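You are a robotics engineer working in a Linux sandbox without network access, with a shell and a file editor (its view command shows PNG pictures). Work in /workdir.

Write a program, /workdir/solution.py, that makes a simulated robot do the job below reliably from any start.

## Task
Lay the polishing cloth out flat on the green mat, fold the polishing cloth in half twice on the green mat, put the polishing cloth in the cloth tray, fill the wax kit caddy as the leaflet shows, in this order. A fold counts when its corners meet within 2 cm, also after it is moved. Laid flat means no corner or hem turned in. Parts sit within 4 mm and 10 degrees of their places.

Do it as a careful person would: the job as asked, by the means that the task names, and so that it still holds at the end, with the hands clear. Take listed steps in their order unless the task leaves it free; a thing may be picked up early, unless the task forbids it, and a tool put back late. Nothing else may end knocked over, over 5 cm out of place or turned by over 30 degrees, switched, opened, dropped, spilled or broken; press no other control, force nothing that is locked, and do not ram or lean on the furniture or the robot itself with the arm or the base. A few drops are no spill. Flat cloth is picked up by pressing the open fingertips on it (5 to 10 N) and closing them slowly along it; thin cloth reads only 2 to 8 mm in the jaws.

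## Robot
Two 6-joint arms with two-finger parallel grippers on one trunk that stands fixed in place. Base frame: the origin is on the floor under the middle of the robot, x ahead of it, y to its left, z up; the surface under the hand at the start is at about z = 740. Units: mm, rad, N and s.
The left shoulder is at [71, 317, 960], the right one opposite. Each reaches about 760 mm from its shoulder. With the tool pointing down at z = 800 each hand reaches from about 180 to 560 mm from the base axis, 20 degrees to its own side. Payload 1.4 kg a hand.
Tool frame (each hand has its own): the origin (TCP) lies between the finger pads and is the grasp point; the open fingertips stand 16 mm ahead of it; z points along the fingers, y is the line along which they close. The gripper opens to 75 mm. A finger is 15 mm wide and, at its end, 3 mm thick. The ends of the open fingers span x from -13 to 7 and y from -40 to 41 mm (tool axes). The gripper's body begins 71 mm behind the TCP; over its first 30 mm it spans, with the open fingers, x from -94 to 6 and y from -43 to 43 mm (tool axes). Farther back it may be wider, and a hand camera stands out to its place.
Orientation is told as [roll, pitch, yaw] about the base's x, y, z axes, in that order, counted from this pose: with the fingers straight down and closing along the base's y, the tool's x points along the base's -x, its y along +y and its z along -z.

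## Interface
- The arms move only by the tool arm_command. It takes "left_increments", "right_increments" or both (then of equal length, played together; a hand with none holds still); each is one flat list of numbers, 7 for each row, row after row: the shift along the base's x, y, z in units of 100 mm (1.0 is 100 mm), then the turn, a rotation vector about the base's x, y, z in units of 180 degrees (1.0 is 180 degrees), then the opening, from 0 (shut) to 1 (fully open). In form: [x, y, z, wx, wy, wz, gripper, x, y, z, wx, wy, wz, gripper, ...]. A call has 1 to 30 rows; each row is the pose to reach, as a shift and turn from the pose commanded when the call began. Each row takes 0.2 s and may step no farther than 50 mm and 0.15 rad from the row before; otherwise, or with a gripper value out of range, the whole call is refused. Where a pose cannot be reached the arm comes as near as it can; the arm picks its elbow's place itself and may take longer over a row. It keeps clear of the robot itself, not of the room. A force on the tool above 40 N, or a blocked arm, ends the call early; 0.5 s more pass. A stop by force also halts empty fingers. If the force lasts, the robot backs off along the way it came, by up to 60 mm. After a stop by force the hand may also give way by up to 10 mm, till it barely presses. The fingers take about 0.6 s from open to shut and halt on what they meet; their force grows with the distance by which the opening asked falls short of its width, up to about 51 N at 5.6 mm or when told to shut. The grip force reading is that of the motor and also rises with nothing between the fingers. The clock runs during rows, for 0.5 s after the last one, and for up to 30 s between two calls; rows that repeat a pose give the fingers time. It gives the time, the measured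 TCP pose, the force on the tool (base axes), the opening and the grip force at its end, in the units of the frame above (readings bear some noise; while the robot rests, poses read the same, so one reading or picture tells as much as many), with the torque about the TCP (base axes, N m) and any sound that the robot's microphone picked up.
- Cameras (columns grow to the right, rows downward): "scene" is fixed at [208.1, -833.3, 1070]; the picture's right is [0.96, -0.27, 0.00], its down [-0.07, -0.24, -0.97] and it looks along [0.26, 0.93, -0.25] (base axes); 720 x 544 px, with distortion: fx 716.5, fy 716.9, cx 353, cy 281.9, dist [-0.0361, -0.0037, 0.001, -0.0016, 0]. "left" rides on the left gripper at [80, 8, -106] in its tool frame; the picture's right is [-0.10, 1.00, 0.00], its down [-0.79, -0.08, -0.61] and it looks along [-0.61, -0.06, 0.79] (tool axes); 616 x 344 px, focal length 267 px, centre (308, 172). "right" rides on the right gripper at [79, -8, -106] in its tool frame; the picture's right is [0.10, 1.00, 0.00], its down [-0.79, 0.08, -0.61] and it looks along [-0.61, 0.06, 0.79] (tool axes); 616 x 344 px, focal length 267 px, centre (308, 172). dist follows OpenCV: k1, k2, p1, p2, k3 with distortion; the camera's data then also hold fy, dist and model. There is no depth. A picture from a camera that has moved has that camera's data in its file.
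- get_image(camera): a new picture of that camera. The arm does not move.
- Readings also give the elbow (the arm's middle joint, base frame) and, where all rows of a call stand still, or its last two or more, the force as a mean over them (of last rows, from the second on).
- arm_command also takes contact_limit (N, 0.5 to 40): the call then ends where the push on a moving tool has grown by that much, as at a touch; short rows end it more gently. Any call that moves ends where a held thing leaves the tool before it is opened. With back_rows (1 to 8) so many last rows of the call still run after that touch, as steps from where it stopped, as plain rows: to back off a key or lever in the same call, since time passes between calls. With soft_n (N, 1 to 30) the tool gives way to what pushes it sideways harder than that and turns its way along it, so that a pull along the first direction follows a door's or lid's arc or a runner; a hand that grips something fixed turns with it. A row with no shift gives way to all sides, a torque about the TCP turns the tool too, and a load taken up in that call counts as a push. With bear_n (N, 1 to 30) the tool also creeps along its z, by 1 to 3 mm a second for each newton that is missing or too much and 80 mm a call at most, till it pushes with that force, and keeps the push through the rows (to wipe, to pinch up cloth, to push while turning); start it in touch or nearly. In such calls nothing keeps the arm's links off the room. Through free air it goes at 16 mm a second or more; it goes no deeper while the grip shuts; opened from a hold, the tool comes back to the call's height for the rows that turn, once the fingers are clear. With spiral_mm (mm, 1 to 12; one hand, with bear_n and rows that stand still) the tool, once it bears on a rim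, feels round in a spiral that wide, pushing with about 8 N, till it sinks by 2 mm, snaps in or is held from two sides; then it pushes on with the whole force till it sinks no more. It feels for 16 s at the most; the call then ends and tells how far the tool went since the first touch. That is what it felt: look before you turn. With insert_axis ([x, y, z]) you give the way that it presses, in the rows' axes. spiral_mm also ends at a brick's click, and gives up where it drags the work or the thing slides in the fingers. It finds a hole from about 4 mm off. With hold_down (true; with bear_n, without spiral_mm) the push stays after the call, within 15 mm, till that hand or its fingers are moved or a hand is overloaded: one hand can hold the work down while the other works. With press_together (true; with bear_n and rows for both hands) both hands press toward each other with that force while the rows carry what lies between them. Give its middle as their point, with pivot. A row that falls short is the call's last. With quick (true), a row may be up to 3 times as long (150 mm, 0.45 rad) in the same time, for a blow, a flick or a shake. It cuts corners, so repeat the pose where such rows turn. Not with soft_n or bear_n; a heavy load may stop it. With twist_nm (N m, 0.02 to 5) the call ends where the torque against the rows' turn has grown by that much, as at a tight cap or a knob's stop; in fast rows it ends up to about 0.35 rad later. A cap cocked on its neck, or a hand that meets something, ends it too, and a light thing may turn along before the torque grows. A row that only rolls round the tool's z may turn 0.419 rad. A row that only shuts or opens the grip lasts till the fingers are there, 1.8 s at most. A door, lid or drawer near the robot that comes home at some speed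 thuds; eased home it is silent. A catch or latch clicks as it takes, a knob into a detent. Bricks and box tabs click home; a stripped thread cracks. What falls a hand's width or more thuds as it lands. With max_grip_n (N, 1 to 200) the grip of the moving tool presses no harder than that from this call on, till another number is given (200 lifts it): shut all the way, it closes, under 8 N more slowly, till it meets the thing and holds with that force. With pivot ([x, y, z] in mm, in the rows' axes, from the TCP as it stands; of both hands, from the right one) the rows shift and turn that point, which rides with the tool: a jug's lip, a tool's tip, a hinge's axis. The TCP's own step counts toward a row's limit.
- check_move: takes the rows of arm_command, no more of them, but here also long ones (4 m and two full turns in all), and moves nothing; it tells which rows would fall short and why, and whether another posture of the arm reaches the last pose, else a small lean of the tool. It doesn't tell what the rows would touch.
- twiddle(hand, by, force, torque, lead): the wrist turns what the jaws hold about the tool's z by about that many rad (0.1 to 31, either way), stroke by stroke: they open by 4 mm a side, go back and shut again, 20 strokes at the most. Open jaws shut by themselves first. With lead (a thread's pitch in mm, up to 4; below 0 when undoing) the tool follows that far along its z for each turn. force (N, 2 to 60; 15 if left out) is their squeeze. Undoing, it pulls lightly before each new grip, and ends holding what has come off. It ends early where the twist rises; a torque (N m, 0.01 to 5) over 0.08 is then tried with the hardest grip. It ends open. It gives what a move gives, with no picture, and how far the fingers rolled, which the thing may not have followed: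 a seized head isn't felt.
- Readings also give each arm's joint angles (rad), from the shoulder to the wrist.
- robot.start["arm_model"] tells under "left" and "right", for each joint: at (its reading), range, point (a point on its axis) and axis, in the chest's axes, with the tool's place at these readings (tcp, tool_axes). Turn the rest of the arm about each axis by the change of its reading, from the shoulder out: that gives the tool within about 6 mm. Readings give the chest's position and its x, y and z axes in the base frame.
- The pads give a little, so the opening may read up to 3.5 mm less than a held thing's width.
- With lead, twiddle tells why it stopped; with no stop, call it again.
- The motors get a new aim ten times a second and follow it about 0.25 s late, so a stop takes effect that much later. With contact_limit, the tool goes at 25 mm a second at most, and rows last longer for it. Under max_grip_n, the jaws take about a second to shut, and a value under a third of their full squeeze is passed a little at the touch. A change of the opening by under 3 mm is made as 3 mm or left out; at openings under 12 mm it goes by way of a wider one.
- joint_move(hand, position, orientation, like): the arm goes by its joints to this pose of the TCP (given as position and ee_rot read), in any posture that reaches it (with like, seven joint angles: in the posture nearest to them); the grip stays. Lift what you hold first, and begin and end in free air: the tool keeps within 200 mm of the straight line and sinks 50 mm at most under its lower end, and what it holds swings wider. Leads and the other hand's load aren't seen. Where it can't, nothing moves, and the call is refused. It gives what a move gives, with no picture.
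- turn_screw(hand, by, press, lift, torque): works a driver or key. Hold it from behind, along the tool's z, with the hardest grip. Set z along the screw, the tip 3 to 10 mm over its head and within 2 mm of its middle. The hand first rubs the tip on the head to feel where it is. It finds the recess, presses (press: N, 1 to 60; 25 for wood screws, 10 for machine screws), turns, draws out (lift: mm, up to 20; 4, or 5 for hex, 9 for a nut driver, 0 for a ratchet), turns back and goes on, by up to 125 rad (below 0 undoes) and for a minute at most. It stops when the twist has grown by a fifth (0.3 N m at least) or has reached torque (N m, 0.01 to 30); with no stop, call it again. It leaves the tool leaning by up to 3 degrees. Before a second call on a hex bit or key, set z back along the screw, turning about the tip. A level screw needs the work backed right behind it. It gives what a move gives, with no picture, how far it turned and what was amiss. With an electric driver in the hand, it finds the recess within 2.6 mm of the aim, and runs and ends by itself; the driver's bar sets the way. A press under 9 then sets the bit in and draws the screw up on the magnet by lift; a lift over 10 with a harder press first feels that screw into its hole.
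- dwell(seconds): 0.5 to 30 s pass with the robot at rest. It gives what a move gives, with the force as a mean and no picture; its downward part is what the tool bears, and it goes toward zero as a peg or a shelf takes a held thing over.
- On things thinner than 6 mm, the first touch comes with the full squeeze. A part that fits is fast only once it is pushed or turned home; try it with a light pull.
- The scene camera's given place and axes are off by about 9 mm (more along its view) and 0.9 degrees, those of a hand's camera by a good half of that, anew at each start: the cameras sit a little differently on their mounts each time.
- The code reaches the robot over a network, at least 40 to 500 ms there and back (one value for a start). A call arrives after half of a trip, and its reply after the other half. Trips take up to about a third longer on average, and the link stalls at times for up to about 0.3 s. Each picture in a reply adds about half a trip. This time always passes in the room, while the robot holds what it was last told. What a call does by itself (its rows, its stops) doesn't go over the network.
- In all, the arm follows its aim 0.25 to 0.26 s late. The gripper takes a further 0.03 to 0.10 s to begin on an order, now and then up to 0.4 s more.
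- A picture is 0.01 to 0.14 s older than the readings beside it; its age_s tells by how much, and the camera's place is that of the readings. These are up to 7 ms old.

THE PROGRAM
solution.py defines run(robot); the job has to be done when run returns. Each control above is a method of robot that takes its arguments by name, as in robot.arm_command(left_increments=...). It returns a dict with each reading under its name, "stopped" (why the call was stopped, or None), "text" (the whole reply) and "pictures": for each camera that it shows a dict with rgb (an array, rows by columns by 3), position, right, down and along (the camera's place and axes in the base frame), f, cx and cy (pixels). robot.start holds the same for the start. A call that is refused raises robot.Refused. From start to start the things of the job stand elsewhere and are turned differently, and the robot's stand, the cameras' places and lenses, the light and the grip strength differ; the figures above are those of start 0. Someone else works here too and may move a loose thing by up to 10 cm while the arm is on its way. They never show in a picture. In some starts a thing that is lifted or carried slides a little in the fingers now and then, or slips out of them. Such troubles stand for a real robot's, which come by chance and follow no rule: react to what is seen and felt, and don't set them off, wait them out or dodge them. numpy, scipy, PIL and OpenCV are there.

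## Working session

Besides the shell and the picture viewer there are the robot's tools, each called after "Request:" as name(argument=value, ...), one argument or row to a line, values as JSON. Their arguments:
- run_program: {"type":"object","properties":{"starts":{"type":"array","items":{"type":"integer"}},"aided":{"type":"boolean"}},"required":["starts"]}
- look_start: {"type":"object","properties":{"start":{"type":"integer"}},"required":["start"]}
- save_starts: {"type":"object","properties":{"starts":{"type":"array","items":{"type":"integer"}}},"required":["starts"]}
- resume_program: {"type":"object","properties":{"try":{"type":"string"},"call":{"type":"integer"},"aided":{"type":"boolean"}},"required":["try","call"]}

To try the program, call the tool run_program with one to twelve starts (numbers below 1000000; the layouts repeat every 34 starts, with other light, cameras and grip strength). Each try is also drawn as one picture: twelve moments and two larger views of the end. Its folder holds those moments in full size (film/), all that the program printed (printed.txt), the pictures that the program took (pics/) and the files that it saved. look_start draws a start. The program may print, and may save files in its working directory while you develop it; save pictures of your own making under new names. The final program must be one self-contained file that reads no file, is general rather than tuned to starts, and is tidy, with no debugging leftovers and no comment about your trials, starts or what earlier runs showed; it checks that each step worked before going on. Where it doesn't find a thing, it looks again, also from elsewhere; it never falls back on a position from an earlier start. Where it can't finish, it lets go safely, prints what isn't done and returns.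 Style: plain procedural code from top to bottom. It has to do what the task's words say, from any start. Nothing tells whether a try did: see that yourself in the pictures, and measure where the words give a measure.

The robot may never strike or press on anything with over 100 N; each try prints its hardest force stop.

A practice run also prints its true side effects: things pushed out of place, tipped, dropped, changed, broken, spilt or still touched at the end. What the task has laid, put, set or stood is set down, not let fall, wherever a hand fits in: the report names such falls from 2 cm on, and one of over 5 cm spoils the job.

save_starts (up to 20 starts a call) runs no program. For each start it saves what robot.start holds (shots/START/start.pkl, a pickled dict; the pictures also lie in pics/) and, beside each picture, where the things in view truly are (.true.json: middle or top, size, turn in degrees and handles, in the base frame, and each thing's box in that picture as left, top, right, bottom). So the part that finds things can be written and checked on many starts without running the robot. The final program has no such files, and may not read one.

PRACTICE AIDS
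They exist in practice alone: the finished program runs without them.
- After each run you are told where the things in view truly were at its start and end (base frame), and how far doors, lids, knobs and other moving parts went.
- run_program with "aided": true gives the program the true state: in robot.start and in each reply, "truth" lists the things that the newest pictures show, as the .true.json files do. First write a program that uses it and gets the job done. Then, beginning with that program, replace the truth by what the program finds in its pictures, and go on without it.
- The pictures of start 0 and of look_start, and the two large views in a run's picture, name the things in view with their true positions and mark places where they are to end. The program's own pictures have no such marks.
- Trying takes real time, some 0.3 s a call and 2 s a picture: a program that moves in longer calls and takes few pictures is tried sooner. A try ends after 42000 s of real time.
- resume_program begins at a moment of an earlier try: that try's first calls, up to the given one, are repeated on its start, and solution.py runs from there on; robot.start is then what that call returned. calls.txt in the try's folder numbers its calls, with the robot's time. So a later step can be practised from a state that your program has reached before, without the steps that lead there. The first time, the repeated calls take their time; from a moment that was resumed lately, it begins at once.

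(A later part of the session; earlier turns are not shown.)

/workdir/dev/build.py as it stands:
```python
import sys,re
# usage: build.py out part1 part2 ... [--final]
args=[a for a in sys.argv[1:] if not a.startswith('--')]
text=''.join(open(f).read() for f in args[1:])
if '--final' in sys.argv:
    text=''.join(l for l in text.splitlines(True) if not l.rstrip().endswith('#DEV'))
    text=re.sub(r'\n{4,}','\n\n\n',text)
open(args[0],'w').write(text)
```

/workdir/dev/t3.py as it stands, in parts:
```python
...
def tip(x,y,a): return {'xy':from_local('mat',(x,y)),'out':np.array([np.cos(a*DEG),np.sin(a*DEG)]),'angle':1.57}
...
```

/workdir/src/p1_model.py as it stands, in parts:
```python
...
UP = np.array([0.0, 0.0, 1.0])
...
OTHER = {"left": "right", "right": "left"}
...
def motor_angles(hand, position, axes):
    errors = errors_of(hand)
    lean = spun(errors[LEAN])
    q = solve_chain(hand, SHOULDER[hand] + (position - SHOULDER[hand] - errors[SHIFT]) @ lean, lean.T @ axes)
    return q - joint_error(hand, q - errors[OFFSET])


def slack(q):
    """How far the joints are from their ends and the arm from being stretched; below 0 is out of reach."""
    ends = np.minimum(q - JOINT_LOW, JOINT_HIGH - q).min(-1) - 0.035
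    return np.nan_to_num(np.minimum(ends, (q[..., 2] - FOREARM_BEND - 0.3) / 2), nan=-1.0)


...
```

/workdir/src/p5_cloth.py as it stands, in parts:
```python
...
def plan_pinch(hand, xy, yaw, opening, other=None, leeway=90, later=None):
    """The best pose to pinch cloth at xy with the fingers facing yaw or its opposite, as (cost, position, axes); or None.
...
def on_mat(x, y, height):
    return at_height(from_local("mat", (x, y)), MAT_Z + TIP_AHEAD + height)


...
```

```bash
cd /workdir && cat src/p3_sight.py src/p4_cloth_sight.py
```

```text
# ---------------------------------------------------------------- cameras and calibration

def project(view, points):
    local = (points - view["place"]) @ view["axes"]
    return local[..., :2] / np.maximum(local[..., 2:], 1e-3) * view["f"] + view["centre"]


def rays(view, pixels):
    flat = (np.asarray(pixels, float) - view["centre"]) / view["f"]
    return at_height(flat, 1.0) @ view["axes"].T


def on_plane(view, pixels, z):
    ray = rays(view, pixels)
    return view["place"] + ray * ((z - view["place"][2]) / np.minimum(ray[..., 2], -1e-3))[..., None]


def sample(image, pixels):
    """Colours or values of a picture at any array of pixels."""
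    flat = np.asarray(pixels, np.float32).reshape(-1, 2)
    padded = np.resize(flat, (-(-len(flat) // 1000), 1000, 2))
    values = cv2.remap(image, padded, None, cv2.INTER_LINEAR, borderMode=cv2.BORDER_REPLICATE)
    return values.reshape((-1,) + image.shape[2:])[:len(flat)].reshape(pixels.shape[:-1] + image.shape[2:])


def free_pixels(hand, opening):
    """The part of a hand's picture that its own gripper does not hide."""
    f, centre, size = state["lens"][hand]
    place, axes = camera_pose(hand, np.zeros(3), np.eye(3))
    view = {"place": place, "axes": axes, "f": f, "centre": centre}
    points = hand_points(opening)
    points = points[points[:, 0] < 10]
    mask = np.ones(size[::-1], np.uint8)
    finger = points[:, 2] > -70
    for part in (finger & (np.arange(len(points)) // 2 % 2 == 0), finger & (np.arange(len(points)) // 2 % 2 == 1), ~finger):
        cv2.fillConvexPoly(mask, cv2.convexHull(project(view, points[part]).round().astype(np.int32)), 0)
    rail = project(view, np.array([[8, -60, -62], [8, 60, -62], [8, 60, -100], [8, -60, -100.0]]))
    cv2.fillConvexPoly(mask, rail.round().astype(np.int32), 0)
    return cv2.erode(mask, np.ones((7, 7), np.uint8))


def sees(view, points):
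    """Whether points fall on the free part of a picture."""
    pixels = project(view, points)
    inside = np.all((pixels > 2) & (pixels < np.array(view["free"].shape[::-1]) - 3), -1)
    return inside & (sample(view["free"], np.clip(pixels, -9, 9999)) > 0)


def look(hand):
    """A new picture with the best known pose of its camera."""
    picture = state["robot"].get_image(camera=hand)["pictures"][hand]
    place, turned = state["mount"][hand]
    axes = given_axes(picture) @ turned.T
    q = solve_chain(hand, picture["position"] - axes @ place, axes)
    view = {"hand": hand, "rgb": picture["rgb"], "q": read_angles(hand) if np.isnan(q).any() else q,
            "sense": read_sense(hand), "opening": jaw_width(hand), "f": picture["f"],
            "centre": np.array([picture["cx"], picture["cy"]])}
    place_view(view)
    state["pictures"].append(view)
    view["number"] = len(state["pictures"])  #DEV
    log("  picture", view["number"], hand)  #DEV
    return view


def place_view(view):
    view["place"], view["axes"] = camera_pose(view["hand"], *true_pose(view["hand"], view["q"], view["sense"]))
    view["free"] = free_pixels(view["hand"], view["opening"])
    view["soft"] = cv2.GaussianBlur(view["rgb"].astype(np.float32), (0, 0), 0.8) + 4


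def camera_slopes(view, target):
    """How the camera shifts and turns, relative to the target, with each number of the estimate."""
    hand = view["hand"]
    places, axes, _, tool = chain(hand, view["q"] + joint_error(hand, view["q"]))
    torque = gravity_torque(hand, view["q"])
    joints = np.vstack([np.cross(axes, view["place"] - places).T, axes.T])
    own = np.zeros((6, 30))
    own[:, OFFSET], own[:, SAG], own[:, PLAY] = joints, joints * torque, joints * np.tanh(torque / 0.05)
    own[:3, SHIFT], own[:3, CAMERA_SHIFT], own[3:, CAMERA_TURN] = np.eye(3), tool, tool
    own[:, LEAN] = np.vstack([np.cross(np.eye(3), view["place"] - SHOULDER[hand]).T, np.eye(3)])
    slopes = np.zeros((6, len(state["estimate"])))
    slopes[:, SLOTS[hand]] = own
    swing = np.cross(UP, view["place"] - at_height(errors_of(target), 0))
    slopes[:, SLOTS[target]] = -np.array([[1, 0, 0, 0, 0, 0], [0, 1, 0, 0, 0, 0], [*swing, *UP]]).T
    return slopes


def learn(slopes, miss, noise):
    """Kalman update of the estimate."""
    gain = state["doubt"] @ slopes.T @ np.linalg.inv(slopes @ state["doubt"] @ slopes.T + noise)
    state["estimate"] = state["estimate"] + gain @ miss
    state["doubt"] = state["doubt"] - gain @ slopes @ state["doubt"]


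def register(view, target, misfit, gates):
    """Fit a picture's camera to the edges of the mat or the caddy, and learn from the correction.

    misfit(view) gives each edge point's distance, in pixels, from the target's nearest edge.
    """
    slopes = camera_slopes(view, target)
    jitter = np.diag(np.r_[np.full(3, 0.7), np.full(3, 0.15 * DEG)] ** 2)
    root = np.linalg.cholesky(slopes @ state["doubt"] @ slopes.T + jitter)

    def moved(numbers):
        change = root @ numbers
        return dict(view, place=view["place"] + change[:3], axes=spun(change[3:]) @ view["axes"])

    numbers = np.zeros(6)
    for gate in gates:
        near = np.abs(misfit(moved(numbers))) < gate
        if near.sum() < 40:
            return False
        weight = min(1.0, np.sqrt(60 / near.sum())) / max(0.4, gate / 8)

        def residuals(numbers):
            miss = np.clip(misfit(moved(numbers))[near], -2 * gate, 2 * gate)
            return np.r_[weight * miss / np.sqrt(1 + (3 * miss / gate) ** 2) ** 0.5, numbers]

        fit = least_squares(residuals, numbers, method="lm", max_nfev=80)
        numbers = fit.x
    log("   ", target, "points", near.sum(), "of", len(near), "rms %.2f" % np.std(misfit(moved(numbers))[near]), "surprise %.1f" % length(numbers), "shift", (root @ numbers)[:3], "turn", (root @ numbers)[3:] / DEG)  #DEV
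    if length(numbers) > 9:
        return False
    seen = fit.jac[:-6] @ np.linalg.inv(root)
    basis, triangle = np.linalg.qr(seen)
    before = errors_of(target).copy()
    learn(triangle @ slopes, triangle @ root @ numbers - basis.T @ fit.fun[:-6], triangle @ jitter @ triangle.T + np.eye(6))
    fitted, after = moved(numbers), errors_of(target)
    swing = turn(2, after[2] - before[2])
    view["place"] = at_height(after, 0) + swing @ (fitted["place"] - at_height(before, 0))
    view["axes"] = swing @ fitted["axes"]
    return True


def place_target(target, pose, spread):
    """Start the estimate of the mat's or the caddy's place and turn afresh."""
    slot = SLOTS[target]
    state["estimate"][slot] = pose
    state["doubt"][slot, :] = state["doubt"][:, slot] = 0
    state["doubt"][slot, slot] = np.diag(np.square(spread))


def to_local(target, points):
    x, y, yaw = errors_of(target)
    return (points[..., :2] - (x, y)) @ turn(2, yaw)[:2, :2]


def from_local(target, points):
    x, y, yaw = errors_of(target)
    return np.asarray(points, float) @ turn(2, yaw)[:2, :2].T + (x, y)


def learn_fingertips(hand):
    """Tie the camera to the fingers, whose outline is the same in all pictures of the open hand."""
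    f, centre, _ = state["lens"][hand]
    images = [view["soft"] for view in state["pictures"] if view["hand"] == hand and view["opening"] > FULL_OPENING - 1]
    profile = FINGER_PROFILE[:4]
    outline = np.vstack([np.c_[np.full(4, 5.5), profile[:, 2], profile[:, 0]][::-1], [5.5, 0, TIP_AHEAD],
                         np.c_[profile[:, 1], np.zeros(4), profile[:, 0]]]) + (0, FULL_OPENING / 2, 0)
    outline = np.vstack([np.linspace(a, b, 5, endpoint=False) for a, b in zip(outline, outline[1:])])

    def expected(points, change=np.zeros(6)):
        kept = state["estimate"].copy()
        errors_of(hand)[CAMERA_SHIFT.start:] += change
        place, axes = camera_pose(hand, np.zeros(3), np.eye(3))
        state["estimate"] = kept
        return project({"place": place, "axes": axes, "f": f, "centre": centre}, points)

    miss = []
    for side in (-1, 1):
        pixels = expected(outline * (1, side, 1))
        normals = unit(across(np.gradient(pixels, axis=0)))
        shift = np.zeros(2)
        for span, step in ((22, 1.0), (1.5, 0.25)):
            shifts = shift + table_grid((-span, -span), (span + step, span + step), step).reshape(-1, 2)
            spots = pixels + shifts[:, None]
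            contrast = sum(np.sqrt(length(sample(image, spots + normals) - sample(image, spots - normals))) for image in images)
            shift = shifts[np.argmax(contrast.mean(1))]
        miss += list(shift)
    tips = np.array([[0, side * (FULL_OPENING / 2 + 2), 5.0] for side in (-1, 1)])
    slopes = np.zeros((4, len(state["estimate"])))
    slopes[:, SLOTS[hand]][:, CAMERA_SHIFT.start:] = np.array([(expected(tips, change) - expected(tips)).ravel() * 1e3 for change in np.eye(6) * 1e-3]).T
    log("  fingertips", hand, "miss", np.array(miss))  #DEV
    if abs(miss[0] - miss[2]) > 20 or abs(miss[1] - miss[3]) > 6:
        return False
    learn(slopes, np.array(miss), np.eye(4) * 0.7 ** 2)
    return True


def viewpoint(hand, points, wish, opening=0.0, ignore=(), steady=25.0):
    """A posture whose camera is near the wished place and shows the points."""
    tilt, side, spin, dx, dy, dz = combinations(np.array([-20, -8, 4, 16, 30, 45]) * DEG, np.arange(-30, 31, 15) * DEG,
                                                np.arange(-100, 101, 25) * DEG, [0, -45, -100, -170], [0, -50, 50], [0, -45, 45])
    outward = unit(at_height(wish - SHOULDER[hand], 0))
    places = wish + dx[:, None] * outward + dy[:, None] * np.cross(UP, outward) + dz[:, None] * UP
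    axes = tool_turn(bearing(places - SHOULDER[hand]), tilt, side, spin)
    offset, camera_axes = camera_pose(hand, np.zeros(3), axes)
    f, centre, size = state["lens"][hand]
    local = (points - places[:, None]) @ camera_axes
    pixels = np.clip(local[..., :2] / np.maximum(local[..., 2:], 1e-3) * f + centre, -1, size) + 1
    room = cv2.distanceTransform(np.pad(free_pixels(hand, opening), 1), cv2.DIST_L2, 3)
    shown = np.minimum(room[pixels[..., 1].astype(int), pixels[..., 0].astype(int)], 12).mean(1) / 12
    cost = 900 * (1 - shown) + length(places - wish)
    order = np.argsort(cost)[:3000]
    q = motor_angles(hand, (places - offset)[order], axes[order])
    cost = cost[order] + steady * np.abs(q - state["goal"][hand]).max(1)
    usable = np.nonzero(slack(q) > 0.01)[0]
    usable = usable[np.argsort(cost[usable])]
    for begin in range(0, len(usable), 60):
        batch = usable[begin:begin + 60]
        clear = (clearance(hand, q[batch], opening, tuple(ignore) + (() if OTHER[hand] in state["holding"] else ("arm",))) > 25) & (true_pose(hand, q[batch])[0][:, 2] > state.get("floor", 800))
        if clear.any():
            return q[batch[np.argmax(clear)]]
    return None


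def look_from(hand, points, wish, opening=0.0):
    q = viewpoint(hand, points, np.asarray(wish, float), opening)
    if q is not None:
        travel(hand, q, opening)
    return look(hand)


# ---------------------------------------------------------------- the mat

def mat_mask(soft):
    red, green, blue = np.moveaxis(soft, -1, 0)
    return (green > red * 1.04) & (green > blue * 0.98) & (green > 35) & (green < 180) & (green < red * 1.7)


def mat_points():
    corners = np.array([[1, 1], [0, 1], [-1, 1], [-1, 0], [-1, -1], [0, -1], [1, -1], [1, 0], [0, 0]])
    return at_height(from_local("mat", corners * MAT_HALF), MAT_Z)


def mat_edge_pixels(view):
    """Pixels where the mat borders on the wood, with the direction toward the wood."""
    mask = cv2.morphologyEx(mat_mask(view["soft"]).astype(np.uint8), cv2.MORPH_OPEN, np.ones((3, 3)))
    outlines = [c[:, 0] for c in cv2.findContours(mask, cv2.RETR_EXTERNAL, cv2.CHAIN_APPROX_NONE)[0] if cv2.contourArea(c) > 400]
    pixels = np.vstack(outlines + [np.zeros((1, 2), int)])[::2].astype(float)
    blurred = cv2.GaussianBlur(mask.astype(np.float32), (0, 0), 2.5)
    outward = -unit(sample(np.dstack([cv2.Sobel(blurred, cv2.CV_32F, 1, 0), cv2.Sobel(blurred, cv2.CV_32F, 0, 1)]), pixels))
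    steps = np.arange(-3, 6.01, 0.25)
    profile = sample(view["soft"], pixels[:, None] + steps[:, None] * outward[:, None])
    red, green, blue = profile[:, -3:].mean(1).T
    wood = (red > green * 1.03) & (red < green * 1.42) & (green > blue * 1.15) & (red > profile[:, 0, 0] * 1.4)
    wood &= np.all((pixels > 6) & (pixels < np.array(mask.shape[::-1]) - 7), 1)
    rise = np.diff(profile[..., 0] + profile[..., 1], axis=1)
    weight = np.maximum(rise - 0.5 * rise.max(1, keepdims=True), 0)
    return (pixels + (weight @ (steps[1:] - 0.125) / (weight.sum(1) + 1e-9))[:, None] * outward)[wood], outward[wood]


def register_on_mat(view, gates=(8, 3, 1.5)):
    pixels, outward = mat_edge_pixels(view)
    flat = at_height((pixels - view["centre"]) / view["f"], 1.0)
    corners = mat_points()[[0, 2, 4, 6, 0]]
    middle = mat_points()[8]

    def misfit(view):
        starts, ends = corners[:-1].copy(), corners[1:].copy()
        facing = np.sum((view["place"] - starts) * ((starts + ends) / 2 - middle), 1) > 0
        starts[facing, 2] = ends[facing, 2] = TABLE_Z
        lines = np.cross(starts - view["place"], ends - view["place"]) @ view["axes"]
        lines /= length(lines[:, :2])[:, None]
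        distance = flat @ lines.T * view["f"] + 1000 * (outward @ lines[:, :2].T < 0.9)
        return distance[np.arange(len(flat)), np.argmin(np.abs(distance), 1)]

    return register(view, "mat", misfit, gates)


def table_grid(low, high, cell):
    x, y = np.meshgrid(np.arange(low[0], high[0], cell), np.arange(low[1], high[1], cell))
    return np.stack([x, y], -1)


def locate_mat(views):
    """Best place and turn of the mat's rectangle over the green that the pictures show, and its share seen."""
    cell = 8.0
    grid = table_grid((-100, -1000), (1100, 1000), cell)
    votes = np.zeros(grid.shape[:2], np.float32)
    for view in views:
        points = at_height(grid, MAT_Z)
        colours = sample(view["soft"], np.clip(project(view, points), -9, 9999))
        wood = (colours[..., 0] > colours[..., 1] * 1.03) & (colours[..., 0] < colours[..., 1] * 1.42) & (colours[..., 1] > colours[..., 2] * 1.15)
        votes += sees(view, points) * (mat_mask(colours) * 1.0 - wood + 0.7 * cloth_mask(colours))
    votes = np.clip(votes, -1, 1)
    best = (-np.inf, None)
    for yaw in np.arange(-45, 45, 3) * DEG:
        local = table_grid((-280, -280), (281, 281), cell) @ turn(2, yaw)[:2, :2]
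        kernel = np.all(np.abs(local) < MAT_HALF, -1).astype(np.float32)
        score = cv2.filter2D(votes, -1, kernel / kernel.sum(), borderType=cv2.BORDER_CONSTANT)
        best = max(best, (float(score.max()), (*grid.reshape(-1, 2)[score.argmax()], yaw)))
    return np.array(best[1]), best[0]


def cloth_mask(soft):
    red, green, blue = np.moveaxis(soft, -1, 0)
    return (red > green * 1.42) & (green > blue * 0.95) & (red > 60) & (red < green * 3.2)


def calibrate():
    """Find the mat and learn the errors of both arms from pictures of it."""
    state["floor"] = 930.0
    views = [look(hand) for hand in HANDS]
    for hand, x, y in (("right", 420, -150), ("left", 420, 150), ("right", 420, -500), ("left", 420, 500)):
        pose, share = locate_mat(views)
        log("mat", pose[:2], pose[2] / DEG, "share %.2f" % share)  #DEV
        if share > 0.6:
            break
        spot = np.array([x, y, MAT_Z])
        views.append(look_from(hand, spot + 150 * np.array([[1, 1, 0], [1, -1, 0], [-1, 1, 0], [-1, -1, 0]]), spot + (-170, 0, 420), FULL_OPENING))
    else:
        pose, share = locate_mat(views)
        if share < 0.4:
            raise GiveUp("the green mat was not found")
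    place_target("mat", pose, (25, 25, 4 * DEG))
    for hand in sorted(HANDS, key=lambda name: length(SHOULDER[name][:2] - pose[:2])):
        sign = 1 if hand == "left" else -1
        if arms_gap(hand, state["goal"][hand], state["goal"][OTHER[hand]]) < 400:
            park(OTHER[hand])
        fitted, tips = 0, False
        for number, offset in enumerate(((-230, 60, 400), (-60, 200, 360), (-120, -120, 330), (-200, 160, 300), (-40, 40, 420),
                                         (-150, 250, 420), (-250, -60, 330), (-100, 100, 300))):
            view = look_from(hand, mat_points(), mat_points()[8] + np.array(offset) * (1, sign, 1), FULL_OPENING)
            fitted += register_on_mat(view, (8, 3, 1.5) if fitted > 1 else (50, 25, 10, 4, 1.5))
            tips = tips or (number >= 3 and learn_fingertips(hand))
            if fitted >= 4 and tips:
                break
        else:
            raise GiveUp("the %s camera could not be calibrated on the mat" % hand)
    log("mat", errors_of("mat")[:2], errors_of("mat")[2] / DEG)  #DEV


# ---------------------------------------------------------------- seeing the cloth

def cloth_outline(views):
    """The outline of the cloth on the mat's plane, at steps of 2 mm, anticlockwise; or None."""
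    cell, middle = 1.5, errors_of("mat")[:2]
    grid = table_grid(middle - (300, 480), middle + (300, 380), cell)
    points = at_height(grid, MAT_Z + 2)
    on_mat = np.all(np.abs(to_local("mat", grid)) < MAT_HALF - 4, -1)
    cloth, bare = np.zeros(on_mat.shape, bool), np.zeros(on_mat.shape, bool)
    for view in views:
        colours = sample(view["soft"], np.clip(project(view, points), -9, 9999))
        red, green, blue = np.moveaxis(colours, -1, 0)
        orange = cloth_mask(colours) | (on_mat & (red > green * 1.27) & (red > 70))
        seen = sees(view, points)
        cloth |= seen & orange
        bare |= seen & ~orange & np.where(on_mat, mat_mask(colours), (green > blue * 1.15) | (blue > red * 1.3))
    mask = cv2.morphologyEx((cloth & ~bare).astype(np.uint8), cv2.MORPH_CLOSE, np.ones((3, 3)))
    mask = cv2.morphologyEx(mask, cv2.MORPH_OPEN, np.ones((3, 3)))
    outlines = [c for c in cv2.findContours(mask, cv2.RETR_EXTERNAL, cv2.CHAIN_APPROX_NONE)[0] if cv2.contourArea(c) * cell ** 2 > 2500]
    if not outlines:
        return None
    outline = grid[0, 0] + cell * max(outlines, key=cv2.contourArea)[::-1, 0]
    outline = gaussian_filter1d(outline, 1.0, axis=0, mode="wrap")
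    closed = np.vstack([outline, outline[:1]])
    along = np.r_[0, np.cumsum(length(np.diff(closed, axis=0)))]
    return np.stack([np.interp(np.arange(0, along[-1], 2.0), along, column) for column in closed.T], -1)


def area_of(outline):
    return cv2.contourArea(outline.astype(np.float32))


def tips_of(outline):
    """The outline's peaks: place, outward direction, angle, and how far the sides are from straight."""
    reach = 16
    before, after = np.roll(outline, reach, 0) - outline, np.roll(outline, -reach, 0) - outline
    angle = (bearing(before) - bearing(after)) % (2 * np.pi)
    tips = []
    for index in np.nonzero((angle < 140 * DEG) & (angle == minimum_filter1d(angle, 21, mode="wrap")))[0]:
        crooked = max(np.abs((outline[(index + way * np.arange(2, reach)) % len(outline)] - outline[index]) @ across(unit(side))).max()
                      for way, side in ((-1, before[index]), (1, after[index])))
        tips.append({"xy": outline[index], "out": -unit(unit(before[index]) + unit(after[index])), "angle": angle[index], "crooked": crooked})
    return tips


def near_hand():
    return "left" if errors_of("mat")[1] > 20 else "right"


def survey_cloth():
    """Look at the whole mat from above and give the cloth's outline."""
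    middle = mat_points()[8]
    hand = near_hand()
    park(OTHER[hand])
    points = at_height(from_local("mat", table_grid((-180, -240), (181, 241), 30).reshape(-1, 2)), MAT_Z)
    views, unseen = [], points
    while len(unseen) and len(views) < 3:
        views.append(look_from(hand, unseen, middle + (-30, 0, 390), FULL_OPENING))
        register_on_mat(views[-1])
        unseen = unseen[~np.all([sees(views[-1], unseen + shift) for shift in ((9, 9, 0), (9, -9, 0), (-9, 9, 0), (-9, -9, 0))], 0)]
    state.setdefault("surveys", []).append([view["number"] for view in views])  #DEV
    return cloth_outline(views)


def fit_rectangle(outline):
    """Corners of the least rectangle round the outline, anticlockwise and beginning with a long side."""
    corners = cv2.boxPoints(cv2.minAreaRect(outline.astype(np.float32))).astype(float)
    if (corners[2] - corners[1]) @ across(corners[1] - corners[0]) < 0:
        corners = corners[::-1]
    return np.roll(corners, int(length(corners[1] - corners[0]) < length(corners[2] - corners[1])), 0)
```

```bash
cd /workdir && cat src/p5_cloth.py src/x_dev.py dev/e6.py dev/fake.py dev/t3.py dev/mk.sh dev/v4.py dev/v5.py dev/load.py
```

```text
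# ---------------------------------------------------------------- handling the cloth

def plan_pinch(hand, xy, yaw, opening, other=None, leeway=90, later=None):
    """The best pose to pinch cloth at xy with the fingers facing yaw or its opposite, as (cost, position, axes); or None.

    later tells where the hand is to go with the cloth and by how much it is to turn it.
    """
    change, flip, tilt = combinations(np.arange(-leeway, leeway + 1, 10) * DEG, [0, np.pi], np.arange(-40, 43, 4) * DEG)
    axes = tool_turn(yaw + change + flip, tilt)
    touch = np.c_[5.5 * np.clip(tilt * 20, -1, 1), 0 * tilt, 0 * tilt + TIP_AHEAD]
    positions = at_height(xy, MAT_Z + 3) - apply(axes, touch)
    q, above, below = (motor_angles(hand, positions + rise * UP, axes) for rise in (0, 50, -12))
    gap = np.minimum(*(clearance(hand, angles, opening, ("arm",) if other is None else (), other) for angles in (q, above)))
    cost = np.abs(tilt) + np.abs(change) + 0.15 * np.abs(q[:, 5]) + np.maximum(25 - gap, 0) / 25
    if later is not None:
        cost += 0.5 * np.maximum(np.abs(wrapped(yaw + change + flip + later[1] - bearing(later[0] - SHOULDER[hand]))) - 1.75, 0)
    cost[(np.minimum(slack(above), slack(below)) < 0.01) | (gap < 8)] = np.inf
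    best = np.argmin(cost)
    return (cost[best], positions[best], axes[best]) if np.isfinite(cost[best]) else None


def pinch(plans, opening, press=12.0, still=None):
    """Press the open fingertips on the cloth and close them along it. Tells whether every hand holds cloth.

    still gives, for a hand, the side on which its finger is to stay in place.
    """
    for hand in sorted(plans, key=lambda name: name != near_hand()):
        _, position, axes = plans[hand]
        travel(hand, motor_angles(hand, position + 50 * UP, axes), opening)
        state["holding"][hand] = True
    play({hand: line_rows(hand, state["goal"][hand], position + 10 * UP, axes, 16) for hand, (_, position, axes) in plans.items()})
    settle(plans, 2.0, 1)
    play({hand: line_rows(hand, state["goal"][hand], position - press * UP, axes, 8) for hand, (_, position, axes) in plans.items()})
    for hand in plans:  #DEV
        look(hand)["tag"] = "pinch"  #DEV
    ends = {}
    for hand, (_, position, axes) in plans.items():
        side = np.sign(axes[:2, 1] @ still[hand]) if still else 0
        ends[hand] = position + side * axes[:, 1] * opening / 2
    for _ in range(3):
        count = int(min(jaw_width(hand) for hand in plans) / 5) + 1
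        if play({hand: motor_angles(hand, *straight(goal_pose(hand), (ends[hand] - (press - 2) * UP, plans[hand][2]), count)) for hand in plans},
                {hand: np.linspace(jaw_width(hand), 0, count + 1)[1:] for hand in plans}, rest=1):
            break
    for hand in plans:  #DEV
        look(hand)["tag"] = "shut"  #DEV
    carry({hand: [ends[hand] + 35 * UP] for hand in plans}, 14, {hand: leaning(hand, ends[hand], plans[hand][2]) for hand in plans})
    for hand in plans:  #DEV
        look(hand)["tag"] = "lifted"  #DEV
    log("PINCHED", [jaw_width(hand) for hand in plans])  #DEV
    return holds(plans)


def holds(hands):
    return all(jaw_width(hand) > 0.6 for hand in hands)


def let_go(away=None, opening=30.0):
    """Open the hands that hold the cloth and draw them up."""
    hands = list(state["holding"])
    play({}, {hand: [opening] for hand in hands})
    poses = {hand: goal_pose(hand) for hand in hands}
    away = away or {hand: np.zeros(3) for hand in hands}
    carry({hand: [position + away[hand] + 25 * UP, position + away[hand] + 80 * UP] for hand, (position, _) in poses.items()}, 22,
          {hand: leaning(hand, *pose) for hand, pose in poses.items()})
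    state["holding"].clear()


def on_mat(x, y, height):
    return at_height(from_local("mat", (x, y)), MAT_Z + TIP_AHEAD + height)


def yaw_of(axes):
    return bearing(axes[:, 1]) - np.pi / 2


def grip_for(tip):
    """How far in from a tip to pinch, and how wide."""
    return (40, 66.0) if tip["angle"] > 75 * DEG else (30, 50.0)


def draw_out(tip):
    """Lift the cloth by one tip and drag it across the mat, so that a true corner trails behind."""
    middle = errors_of("mat")[:2]
    x = np.clip(380 - middle[0], -60, 20)
    inset, opening = grip_for(tip)
    for hand in sorted(HANDS, key=lambda name: (name == "left") == (middle[1] < 75)):
        slant = 50 if hand == "left" else -50
        start, end = on_mat(x - slant, max(-370, -260 - middle[1]) if hand == "left" else -370, 420), on_mat(x + slant, 185, 10)
        turning = np.pi / 2 - bearing(tip["out"])
        plan = plan_pinch(hand, tip["xy"] - inset * tip["out"], bearing(tip["out"]), opening, later=(end, turning))
        if plan:
            break
    else:
        raise GiveUp("the cloth lies out of reach")
    park(OTHER[hand])
    if pinch({hand: plan}, opening):
        here = goal_pose(hand)[0]
        carry({hand: [at_height(here, MAT_Z + 250), start + 25 * UP]}, 34)
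        cloth_truth("hanging")  #DEV
        carry({hand: [start, at_height(start * 0.35 + end * 0.65, MAT_Z + 175), end]}, 28, {hand: facing(hand, end, yaw_of(plan[2]) + turning)})
    let_go()


def plan_pair(first, second, opening, outward=None):
    """Pinches for both hands at two tips, as (cost, tips, plans); or None."""
    best = None
    for tips in (dict(zip(HANDS, (first, second))), dict(zip(HANDS, (second, first)))):
        plans = {}
        for hand in HANDS:
            tip, sign = tips[hand], 1 if hand == "left" else -1
            other = motor_angles("left", *plans["left"][1:]) if plans.get("left") else None
            turning = wrapped(np.pi / 2 - bearing(tips["left"]["xy"] - tips["right"]["xy"]))
            plans[hand] = plan_pinch(hand, tip["xy"] - grip_for(tip)[0] * tip["out"], bearing(tip["out"]), opening, other, later=(on_mat(0, sign * 150, 0), turning))
        if all(plans.values()):
            cost = plans["left"][0] + plans["right"][0] + 3 * (tips["left"]["xy"][1] < tips["right"]["xy"][1])
            if best is None or cost < best[0]:
                best = (cost, tips, plans)
    return best


def lift_and_lay(pair, opening, depth, start_x, end_x):
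    """Lift the cloth with both hands till it hangs free, then lay it down along x."""
    _, tips, plans = pair
    line = tips["left"]["xy"] - tips["right"]["xy"]
    turning = wrapped(np.pi / 2 + errors_of("mat")[2] - bearing(line))
    if pinch(plans, opening, still={"left": -line, "right": line}):
        span = length(goal_pose("left")[0] - goal_pose("right")[0]) + 8
        sides = {"left": span / 2 - 8, "right": -span / 2 - 8}
        start_x = max(start_x, 190 - errors_of("mat")[0])
        way = np.sign(end_x - start_x)
        tops = {hand: on_mat(start_x, sides[hand], depth + 65) for hand in HANDS}
        carry({hand: [at_height(goal_pose(hand)[0] * 0.7 + tops[hand] * 0.3, MAT_Z + 0.7 * depth), tops[hand]] for hand in HANDS}, 32)
        cloth_truth("hanging")  #DEV
        ends = {hand: on_mat(end_x, sides[hand], 8) for hand in HANDS}
        carry({hand: [on_mat(start_x, sides[hand], depth + 15), on_mat(end_x - way * 45, sides[hand], 30), ends[hand]] for hand in HANDS}, 24,
              {hand: facing(hand, ends[hand], yaw_of(plans[hand][2]) + turning) for hand in HANDS})
        cloth_truth("held")  #DEV
        for hand in plans:  #DEV
            look(hand)["tag"] = "held"  #DEV
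    let_go()


def lies_flat(outline):
    corners = fit_rectangle(outline)
    sides = length(corners[1:3] - corners[:2])
    missing = length(outline - corners[:, None]).min(1)
    log("rectangle", to_local("mat", corners).round().tolist(), "sides", sides, "missing", missing, "area %.3f" % (area_of(outline) / (4 * CLOTH_HALF.prod())))  #DEV
    return np.all(np.abs(sides - 2 * CLOTH_HALF[::-1]) < 14) and missing.max() < 15 and area_of(outline) > 0.93 * 4 * CLOTH_HALF.prod()


def flaw(tip):
    """How unlike a true corner of the cloth a tip looks."""
    return max(0, tip["angle"] - 95 * DEG) / (15 * DEG) + max(0, 85 * DEG - tip["angle"]) / (40 * DEG) + tip["crooked"] / 3


def spread_cloth():
    """Work the cloth open until it lies flat on the mat. Gives its outline."""
    last = None
    for _ in range(7):
        outline = survey_cloth()
        cloth_truth("survey", ("left", "right", "scene"))  #DEV
        if last == "diagonal" and "battery" not in state:  #DEV
            outline = battery(outline)  #DEV
        if lies_flat(outline):
            return outline
        tips = tips_of(outline)
        share = area_of(outline) / (4 * CLOTH_HALF.prod())
        log("tips", [(*to_local("mat", tip["xy"]).round().astype(int).tolist(), int(tip["angle"] / DEG), round(float(tip["crooked"]), 1)) for tip in tips])  #DEV
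        pairs = [(length(a["xy"] - b["xy"]), a, b) for a, b in itertools.combinations(tips, 2)]
        edges = sorted([(abs(span - 338) / 12 + flaw(a) + flaw(b), a, b) for span, a, b in pairs if 300 < span < 365], key=lambda edge: edge[0])
        longest = max(pairs, key=lambda pair: pair[0])
        pair = None
        if edges and (last in ("diagonal", "edge") or share > 0.6):
            options = [(cost, plan_pair(a, b, 66.0)) for cost, a, b in edges[:3]]
            options = [(cost + 1.5 * pair[0], pair) for cost, pair in options if pair]
            if options:
                pair = min(options, key=lambda option: option[0])[1]
                last = "edge"
                left, right = (pair[1][hand]["xy"] for hand in HANDS)
                way = np.sign((outline.mean(0) - right) @ across(left - right))
                shift = np.clip(420 - errors_of("mat")[0], -20, 20)
                log("ACT edge", way, [to_local("mat", tip["xy"]) for tip in pair[1].values()], [round(option[0], 1) for option in options])  #DEV
                lift_and_lay(pair, 66.0, 265, shift - way * 190, shift + way * 125)
        if not pair and longest[0] > 380:
            pair = plan_pair(*longest[1:], 60.0)
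            if pair:
                last = "diagonal"
                log("ACT diagonal", longest[0])  #DEV
                lift_and_lay(pair, 60.0, 216, 170, -110)
        if not pair:
            if last == "tail":
                held = max(tips, key=lambda tip: tip["xy"][1])
                tip = max(tips, key=lambda tip: length(tip["xy"] - held["xy"]) - 10 * flaw(tip))
            else:
                tip = max(tips, key=lambda tip: length(tip["xy"] - outline.mean(0)) - 25 * flaw(tip))
            last = "tail"
            log("ACT tail", to_local("mat", tip["xy"]))  #DEV
            draw_out(tip)
    raise GiveUp("the cloth would not lie flat")


def dump(name="views"):
    keep = [{k: v for k, v in view.items() if k not in ("soft",)} for view in state["pictures"]]
    pickle.dump({"views": keep, **{k: v for k, v in state.items() if k not in ("robot", "pictures", "reading")}, "reading": {k: v for k, v in state["reading"].items() if k != "pictures"}}, open(name + ".pkl", "wb"))


def truth(name, cam="scene"):
    r = state["robot"].get_image(camera=cam)
    for t in r.get("truth", []):
        if t["name"] == name:
            return t


SHAPES = {"polish bottle": [(21, 115)], "glass rinse bottle": [(19, 110)], "tire gel bottle": [(17, 100)], "detailing brush": [(13, 129), (35, 30)],
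          "car wax tin": [(28, 46)], "buffing pad": [(23, 55)], "waxing pad": [(23, 55)]}


def layout():
    things = {t["name"]: t for t in state["robot"].start["truth"]}
    return min(LAYOUTS, key=lambda s: sum(length(np.array(things[k]["centre"][:2]) - v) for k, v in LAYOUTS[s].items() if k in things))


def from_true(xy):
    return from_local("mat", np.asarray(xy, float)[..., :2] - LAYOUTS[layout()]["cloth tray"] - (0, 355))


def true_room():
    x, y, yaw = errors_of("mat")
    for name, shape in SHAPES.items():
        state["parts"][name] = {"xy": from_true(LAYOUTS[layout()][name]), "foot": 740.0, "shape": shape}
    state["fixtures"]["tray"] = (at_height(from_local("mat", (0, -355)), 754), turn(2, yaw), np.array([128, 113, 14.0]))
    state["fixtures"]["leaflet"] = (np.array([x + 228 + 65 + 40, y - 30, 872 - 20]), turn(1, 0.46), np.array([45, 260, 150.0]))


def cloth_truth(tag="", cams=("scene", "right", "left")):
    t = None
    for cam in cams:
        t = t or truth("polishing cloth", cam)
    if t is None:
        return None
    c = np.array(t["own_corners"])
    log("TRUTH", tag, np.c_[c[:, :2] - LAYOUTS[layout()]["cloth tray"] - (0, 355), c[:, 2] - 743].astype(int).tolist(), "open", t["lies_open"], "top", t["top_z"] - 743, "sides", length(c - np.roll(c, -1, 0)).round(), "diag", length(c[:2] - c[2:]).round())
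    state.setdefault("truths", []).append((len(state["pictures"]), tag, t))
    return t


# closing angle from the bisector, inset along it, offset across it, opening, press, which finger stays (1 outer, -1 inner)
TRIALS = [(90, 24, 0, 45, 12, 0), (0, 35, 0, 45, 12, -1), (90, 32, 0, 45, 12, 0), (0, 20, 0, 60, 12, -1), (90, 32, 0, 45, 6, 0), (45, 33, 16, 50, 12, -1),
          (90, 24, 0, 75, 12, 0), (0, 45, 0, 60, 12, -1), (90, 45, 0, 75, 12, 0), (45, 21, 0, 60, 12, 1), (90, 25, 0, 30, 12, 0), (0, 25, 0, 30, 12, -1)]


def battery(outline):
    state["battery"] = []
    order = [0, 1, 2, 3, 4, 5, 6, 7, 9, 12, 22, 27].index(layout())
    for k in range(4):
        number = (order * 5 + k * 3 + k // 4) % 12
        angle, inset, side, opening, press, keep = TRIALS[number]
        tips = [t for t in tips_of(outline) if 78 * DEG < t["angle"] < 105 * DEG and t["crooked"] < 2.5 and to_local("mat", t["xy"])[0] > 20]
        if not tips:
            break
        tip = max(tips, key=lambda t: t["xy"][0])
        hand = near_hand()
        xy = tip["xy"] - inset * tip["out"] - side * across(tip["out"])
        plan = plan_pinch(hand, xy, bearing(tip["out"]) + (angle - 90) * DEG, opening, leeway=0)
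        if plan is None:
            log("TRIAL", number, "no plan")
            continue
        first = len(state["pictures"])
        held = pinch({hand: plan}, opening, press, {hand: keep * tip["out"]} if keep else None)
        width = jaw_width(hand)
        log("TRIAL", number, TRIALS[number], "held", width, "tilt", leaning(hand, *plan[1:])[0] / DEG)
        slide(hand, goal_pose(hand)[0] - 32 * UP, None, 16)
        let_go()
        outline = survey_cloth()
        state["battery"].append((number, first, width, tip, state["surveys"].pop()))
    return outline


def run(robot):
    wake(robot)
    try:
        calibrate()
        true_room()
        state["floor"] = 870
        log("layout", layout())
        outline = spread_cloth()
        log("FLAT")
    except GiveUp as e:
        log("GIVEUP", e)
    finally:
        dump()
# a kinematic stand-in for the robot: checks rows and lets plans be tried without the simulator
from load import *
class Refused(Exception): pass
class Fake:
    Refused=Refused
    def __init__(s,start):
        s.start=start; s.t=0; s.pose={h:chain(h,state['aim'][h])[2:] for h in HANDS}; s.w={h:75. for h in HANDS}; s.calls=0
    def reading(s):
        r={'stopped':None,'text':'','time_s':s.t}
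        for h in HANDS:
            q=solve_chain(h,*s.pose[h]); sg=1 if h=='left' else -1
            assert not np.isnan(q).any()
            q=q-FRICTION_LAG*state['sense'][h]
            r[h+'_joint angles']=[-sg*q[0],q[1],0,q[2],q[3],sg*q[4]+np.pi/2,sg*q[5]]; r[h+'_grip_width']=max(s.w[h],2.5); r[h+'_force']=[0,0,0]
        return r
    def arm_command(s,**k):
        for h in HANDS:
            if h+'_increments' in k:
                rows=np.reshape(k[h+'_increments'],(-1,7)); assert len(rows)<=30
                p0,R0=s.pose[h]; p,R=p0,R0
                for r in rows:
                    p2=p0+r[:3]*100; R2=spun(r[3:6]*np.pi)@R0
                    if length(p2-p)>50 or length(turn_between(R,R2))>0.15: raise Refused('step')
                    p,R=p2,R2
                s.pose[h]=(p,R); s.w[h]=rows[-1,6]*75; n=len(rows)
        s.t+=0.2*n+0.8; s.calls+=1
        return s.reading()
    def dwell(s,seconds): return s.reading()
    def get_image(s,camera): return {'pictures':{},'truth':[]}
def fake_world(lay,base='006_start3'):
    V=load(base)
    start=pickle.load(open(f'/workdir/shots/{lay}/start.pkl','rb'))
    start['truth']=[{'name':k,'centre':v} for k,v in LAYOUTS[lay].items() if k!='caddy yaw']
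    state['holding']={}; state['pictures']=[]
    errors_of('mat')[:]=[*(np.array(LAYOUTS[lay]['cloth tray'])+(0,355)),0]
    for h,sg in (('left',1),('right',-1)):
        state['goal'][h]=state['aim'][h]=np.array([sg*0.75,-0.15,1.65,1.35,0,0]); state['sense'][h]=np.zeros(6)
    state['robot']=Fake(start); state['reading']=state['robot'].reading(); state['parts']={}; state['fixtures']={}
    true_room(); state['floor']=870
    def look(hand):
        v={"hand":hand,"rgb":V[0]['rgb'],"q":read_angles(hand),"sense":read_sense(hand),"opening":jaw_width(hand),"f":V[0]['f'],"centre":V[0]['centre'],'number':0}
        place_view(v); state['pictures'].append(v); return v
    S.look=look; S.register_on_mat=lambda *a:True
from fake import *
def tip(x,y,a): return {'xy':from_local('mat',(x,y)),'out':np.array([np.cos(a*DEG),np.sin(a*DEG)]),'angle':1.57}
for lay in [int(a) for a in sys.argv[1:]]:
    fake_world(lay); out=[]
    def attempt(name,f):
        t=time.time(); t0=state['robot'].t
        survey_cloth()
        try: f(); out.append('%s %.0f/%.1f'%(name,state['robot'].t-t0,time.time()-t))
        except (GiveUp,TypeError,ValueError) as e: out.append('%s FAIL %s'%(name,e)); state['holding'].clear()
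    attempt('tail0',lambda:draw_out(tip(-130,-50,220)))
    attempt('tail1',lambda:draw_out(tip(-30,-200,-90)))
    attempt('diag',lambda:lift_and_lay(plan_pair(tip(-30,-200,-90),tip(0,200,90),60.),60.,216,170,-110))
    sh=np.clip(420 - errors_of("mat")[0], -20, 20)
    attempt('edge',lambda:lift_and_lay(plan_pair(tip(110,50,0),tip(-115,-205,-120),66.),66.,265,-190+sh,125+sh))
    attempt('near',lambda:lift_and_lay(plan_pair(tip(-140+sh,-178,-135),tip(-140+sh,162,135),66.),66.,265,190+sh,-125+sh))
    print(lay,errors_of('mat')[:2],out)
#!/bin/bash
cd /workdir; python3 dev/build.py solution.py src/p[1-8]*.py src/x_layouts.py src/x_dev.py "$@"; python3 -m py_compile solution.py
from load import *
run=sys.argv[1]; starts=sys.argv[2].split(','); cell=float(sys.argv[3]) if len(sys.argv)>3 else 2.2
ims=[]; n=max(len(pickle.load(open(f'/workdir/runs/{run}_start{s}/views.pkl','rb'))['surveys']) for s in starts)
lo,hi=(int(sys.argv[4]),int(sys.argv[5])) if len(sys.argv)>5 else (0,n)
for s in starts:
    p=f'{run}_start{s}'; V=load(p); conv=mat_offset(p)
    row=[]
    for k,nums in list(enumerate(state['surveys']))[lo:hi]:
        vs=[V[i-1] for i in nums]; im,pix=ortho(vs,cell,(200,250))
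        o=cloth_outline(vs)
        if o is not None:
            for t in tips_of(o): cv2.line(im,tp(pix(t['xy'])),tp(pix(t['xy']+12*t['out'])),(255,255,255),1)
        for n_,tag,t in state.get('truths',[]):
            if n_==nums[-1]:
                for j,c in enumerate(conv(t['own_corners'])): cv2.circle(im,tp(pix(c)),3,[(255,0,255),(0,255,255),(255,255,255),(0,0,255)][j],-1)
        row.append(label(im,f'{s}.{k}'))
    ims+=row+[im*0]*(hi-lo-len(row))
show(ims,hi-lo)
from load import *
ims=[];ok=0;n=0;good=[]
for p in sorted(glob.glob(f'/workdir/runs/{sys.argv[1]}_start*/views.pkl')):
    V=load(p)
    for i,v in enumerate(V):
        if v.get('tag')=='lifted':
            b=[u for u in V[:i] if u.get('tag')=='pinch' and u['hand']==v['hand']][-1]
            t=leaning(b['hand'],*true_pose(b['hand'],b['q']))
            pair=np.hstack([b['rgb'][70:250,200:440],v['rgb'][70:250,200:440]])
            n+=1
            if v['opening']<0.6: ims.append(label(pair,p.split('/')[-2][4:]+' #%d t%d w%.1f'%(b['number'],t[0]/DEG,v['opening'])))
            else: good.append(label(pair,p.split('/')[-2][4:]+' #%d t%d w%.1f'%(b['number'],t[0]/DEG,v['opening'])))
print(n,len(ims)); show(ims[:21],3); show(good[::4][:21],3,'m2')
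import sys,os,pickle,glob,time; sys.path.insert(0,'/workdir'); os.chdir('/tmp')
import solution as S
from solution import *
np.set_printoptions(precision=1,suppress=True,linewidth=200)
def load(path):
    d=pickle.load(open(path if path.startswith('/') else '/workdir/runs/'+path+'/views.pkl','rb'))
    state.clear(); state.update(d); state['pictures']=d['views']; state['t0']=time.time()
    for v in d['views']: v['soft']=cv2.GaussianBlur(v['rgb'].astype(np.float32),(0,0),0.8)+4
    return d['views']
def show(ims,cols,name='m',scale=1):
    ims=[np.ascontiguousarray(i if i.ndim==3 else np.dstack([i]*3)).astype(np.uint8) for i in ims]
    H=max(i.shape[0] for i in ims); W=max(i.shape[1] for i in ims)
    ims=[np.pad(i,((0,H-i.shape[0]),(0,W-i.shape[1]),(0,0))) for i in ims]
    ims+=[ims[0]*0]*(-len(ims)%cols)
    im=np.vstack([np.hstack(ims[k:k+cols]) for k in range(0,len(ims),cols)])
    if scale!=1: im=cv2.resize(im,None,fx=scale,fy=scale,interpolation=cv2.INTER_AREA if scale<1 else cv2.INTER_CUBIC)
    cv2.imwrite(f'/workdir/view/{name}.png',im[:,:,::-1])
def label(im,text):
    im=np.ascontiguousarray(im.astype(np.uint8)); cv2.putText(im,str(text),(3,14),0,0.5,(0,0,0),3); cv2.putText(im,str(text),(3,14),0,0.5,(255,255,0),1); return im
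def ortho(vs,cell=1.0,half=(230,280),z=MAT_Z+2):
    vs=vs if isinstance(vs,list) else [vs]
    m=errors_of('mat')
    x,y=np.meshgrid(np.arange(half[0],-half[0],-cell),np.arange(half[1],-half[1],-cell),indexing='ij')
    P=at_height(np.stack([x+m[0],y+m[1]],-1),z)
    im=np.zeros(x.shape+(3,),np.uint8)
    for v in vs[::-1]:
        ok=sees(v,P); im[ok]=sample(v['rgb'],np.clip(project(v,P),-9,9999))[ok]
    def pix(xy): 
        xy=np.asarray(xy)[...,:2]; return np.stack([(half[1]-(xy[...,1]-m[1]))/cell,(half[0]-(xy[...,0]-m[0]))/cell],-1).round().astype(np.int32)
    return im,pix
def tp(p): return tuple(int(a) for a in p)
def mat_offset(run):
    import json,re
    s=int(run.split('start')[1].split('/')[0])%34
    T={0:(440,100),1:(490,-200),2:(340,150),3:(440,150),4:(390,-100),5:(390,100),6:(340,0),7:(440,150),8:(490,-100),9:(440,0),10:(440,50),11:(390,100),12:(440,-150),13:(390,150),14:(490,-100),15:(340,100),16:(340,100),17:(440,0),18:(390,0),19:(440,100),20:(490,-100),21:(490,-100),22:(440,250),23:(390,0),24:(440,150),25:(440,150),26:(440,-50),27:(490,0),28:(440,-150),29:(490,-100),30:(490,-100),31:(390,0),32:(390,-100),33:(390,-100)}
    c=np.array(T[s],float)
    return lambda xy: from_local('mat',np.asarray(xy,float)[...,:2]-c)
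```

```bash
cd /workdir && python3 - <<'E'
import re
p='src/p5_cloth.py'; s=open(p).read()
s=s.replace('''def plan_pinch(hand, xy, yaw, opening, other=None, leeway=90, later=None):''','''def plan_pinch(hand, xy, yaw, opening, other=None, leeway=90, later=None, still=None):''')
s=s.replace('''    q, above, below = (motor_angles(hand, positions + rise * UP, axes) for rise in (0, 50, -12))
''','''    shut = positions if still is None else positions + np.sign(axes[:, :2, 1] @ still)[:, None] * axes[..., 1] * opening / 2
    q, above, below, pressed, lifted = (motor_angles(hand, place + rise * UP, axes) for place, rise in
                                        ((positions, 0), (positions, 50), (positions, -13), (shut, -13), (shut, 40)))
''')
s=s.replace('''cost[(np.minimum(slack(above), slack(below)) < 0.01) | (gap < 8)] = np.inf''','''cost[(slack(np.array([above, below, pressed, lifted])).min(0) < 0.01) | (gap < 8)] = np.inf''')
s=s.replace('''opening, other, later=(on_mat(0, sign * 150, 0), turning))''','''opening, other, later=(on_mat(0, sign * 150, 0), turning),
                                     still=tips[OTHER[hand]]["xy"] - tip["xy"])''')
open(p,'w').write(s)
p='dev/e6.py'; s=open(p).read()
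s=s.replace("opening, leeway=0)","opening, leeway=0, still=keep * tip['out'] if keep else None)")
open(p,'w').write(s)
E
dev/mk.sh dev/e6.py && cd dev && python3 t3.py 0 1 2 4 6 9 22 27
```

```text
0 [440. 100.] ['tail0 42/1.3', 'tail1 37/1.0', 'diag 35/2.0', 'edge 44/2.0', 'near 42/2.0']
1 [ 490. -200.] ['tail0 37/0.9', 'tail1 36/0.9', 'diag 35/1.8', 'edge FAIL cannot unpack non-iterable NoneType object', 'near 38/1.9']
2 [340. 150.] ['tail0 37/1.0', 'tail1 36/0.9', 'diag 34/1.8', 'edge 37/1.8', 'near 41/2.0']
4 [ 390. -100.] ['tail0 36/0.9', 'tail1 35/0.9', 'diag 39/1.8', 'edge 43/1.9', 'near 42/1.9']
6 [340.   0.] ['tail0 38/1.0', 'tail1 33/1.0', 'diag 37/1.8', 'edge 42/1.9', 'near 39/1.8']
9 [440.   0.] ['tail0 39/1.1', 'tail1 33/1.0', 'diag 39/2.2', 'edge 43/2.4', 'near 41/2.3']
22 [440. 250.] ['tail0 36/1.2', 'tail1 35/1.0', 'diag 38/2.2', 'edge 39/2.3', 'near 40/2.3']
27 [490.   0.] ['tail0 38/1.2', 'tail1 31/1.1', 'diag 39/2.5', 'edge 43/2.4', 'near 42/2.3']
```

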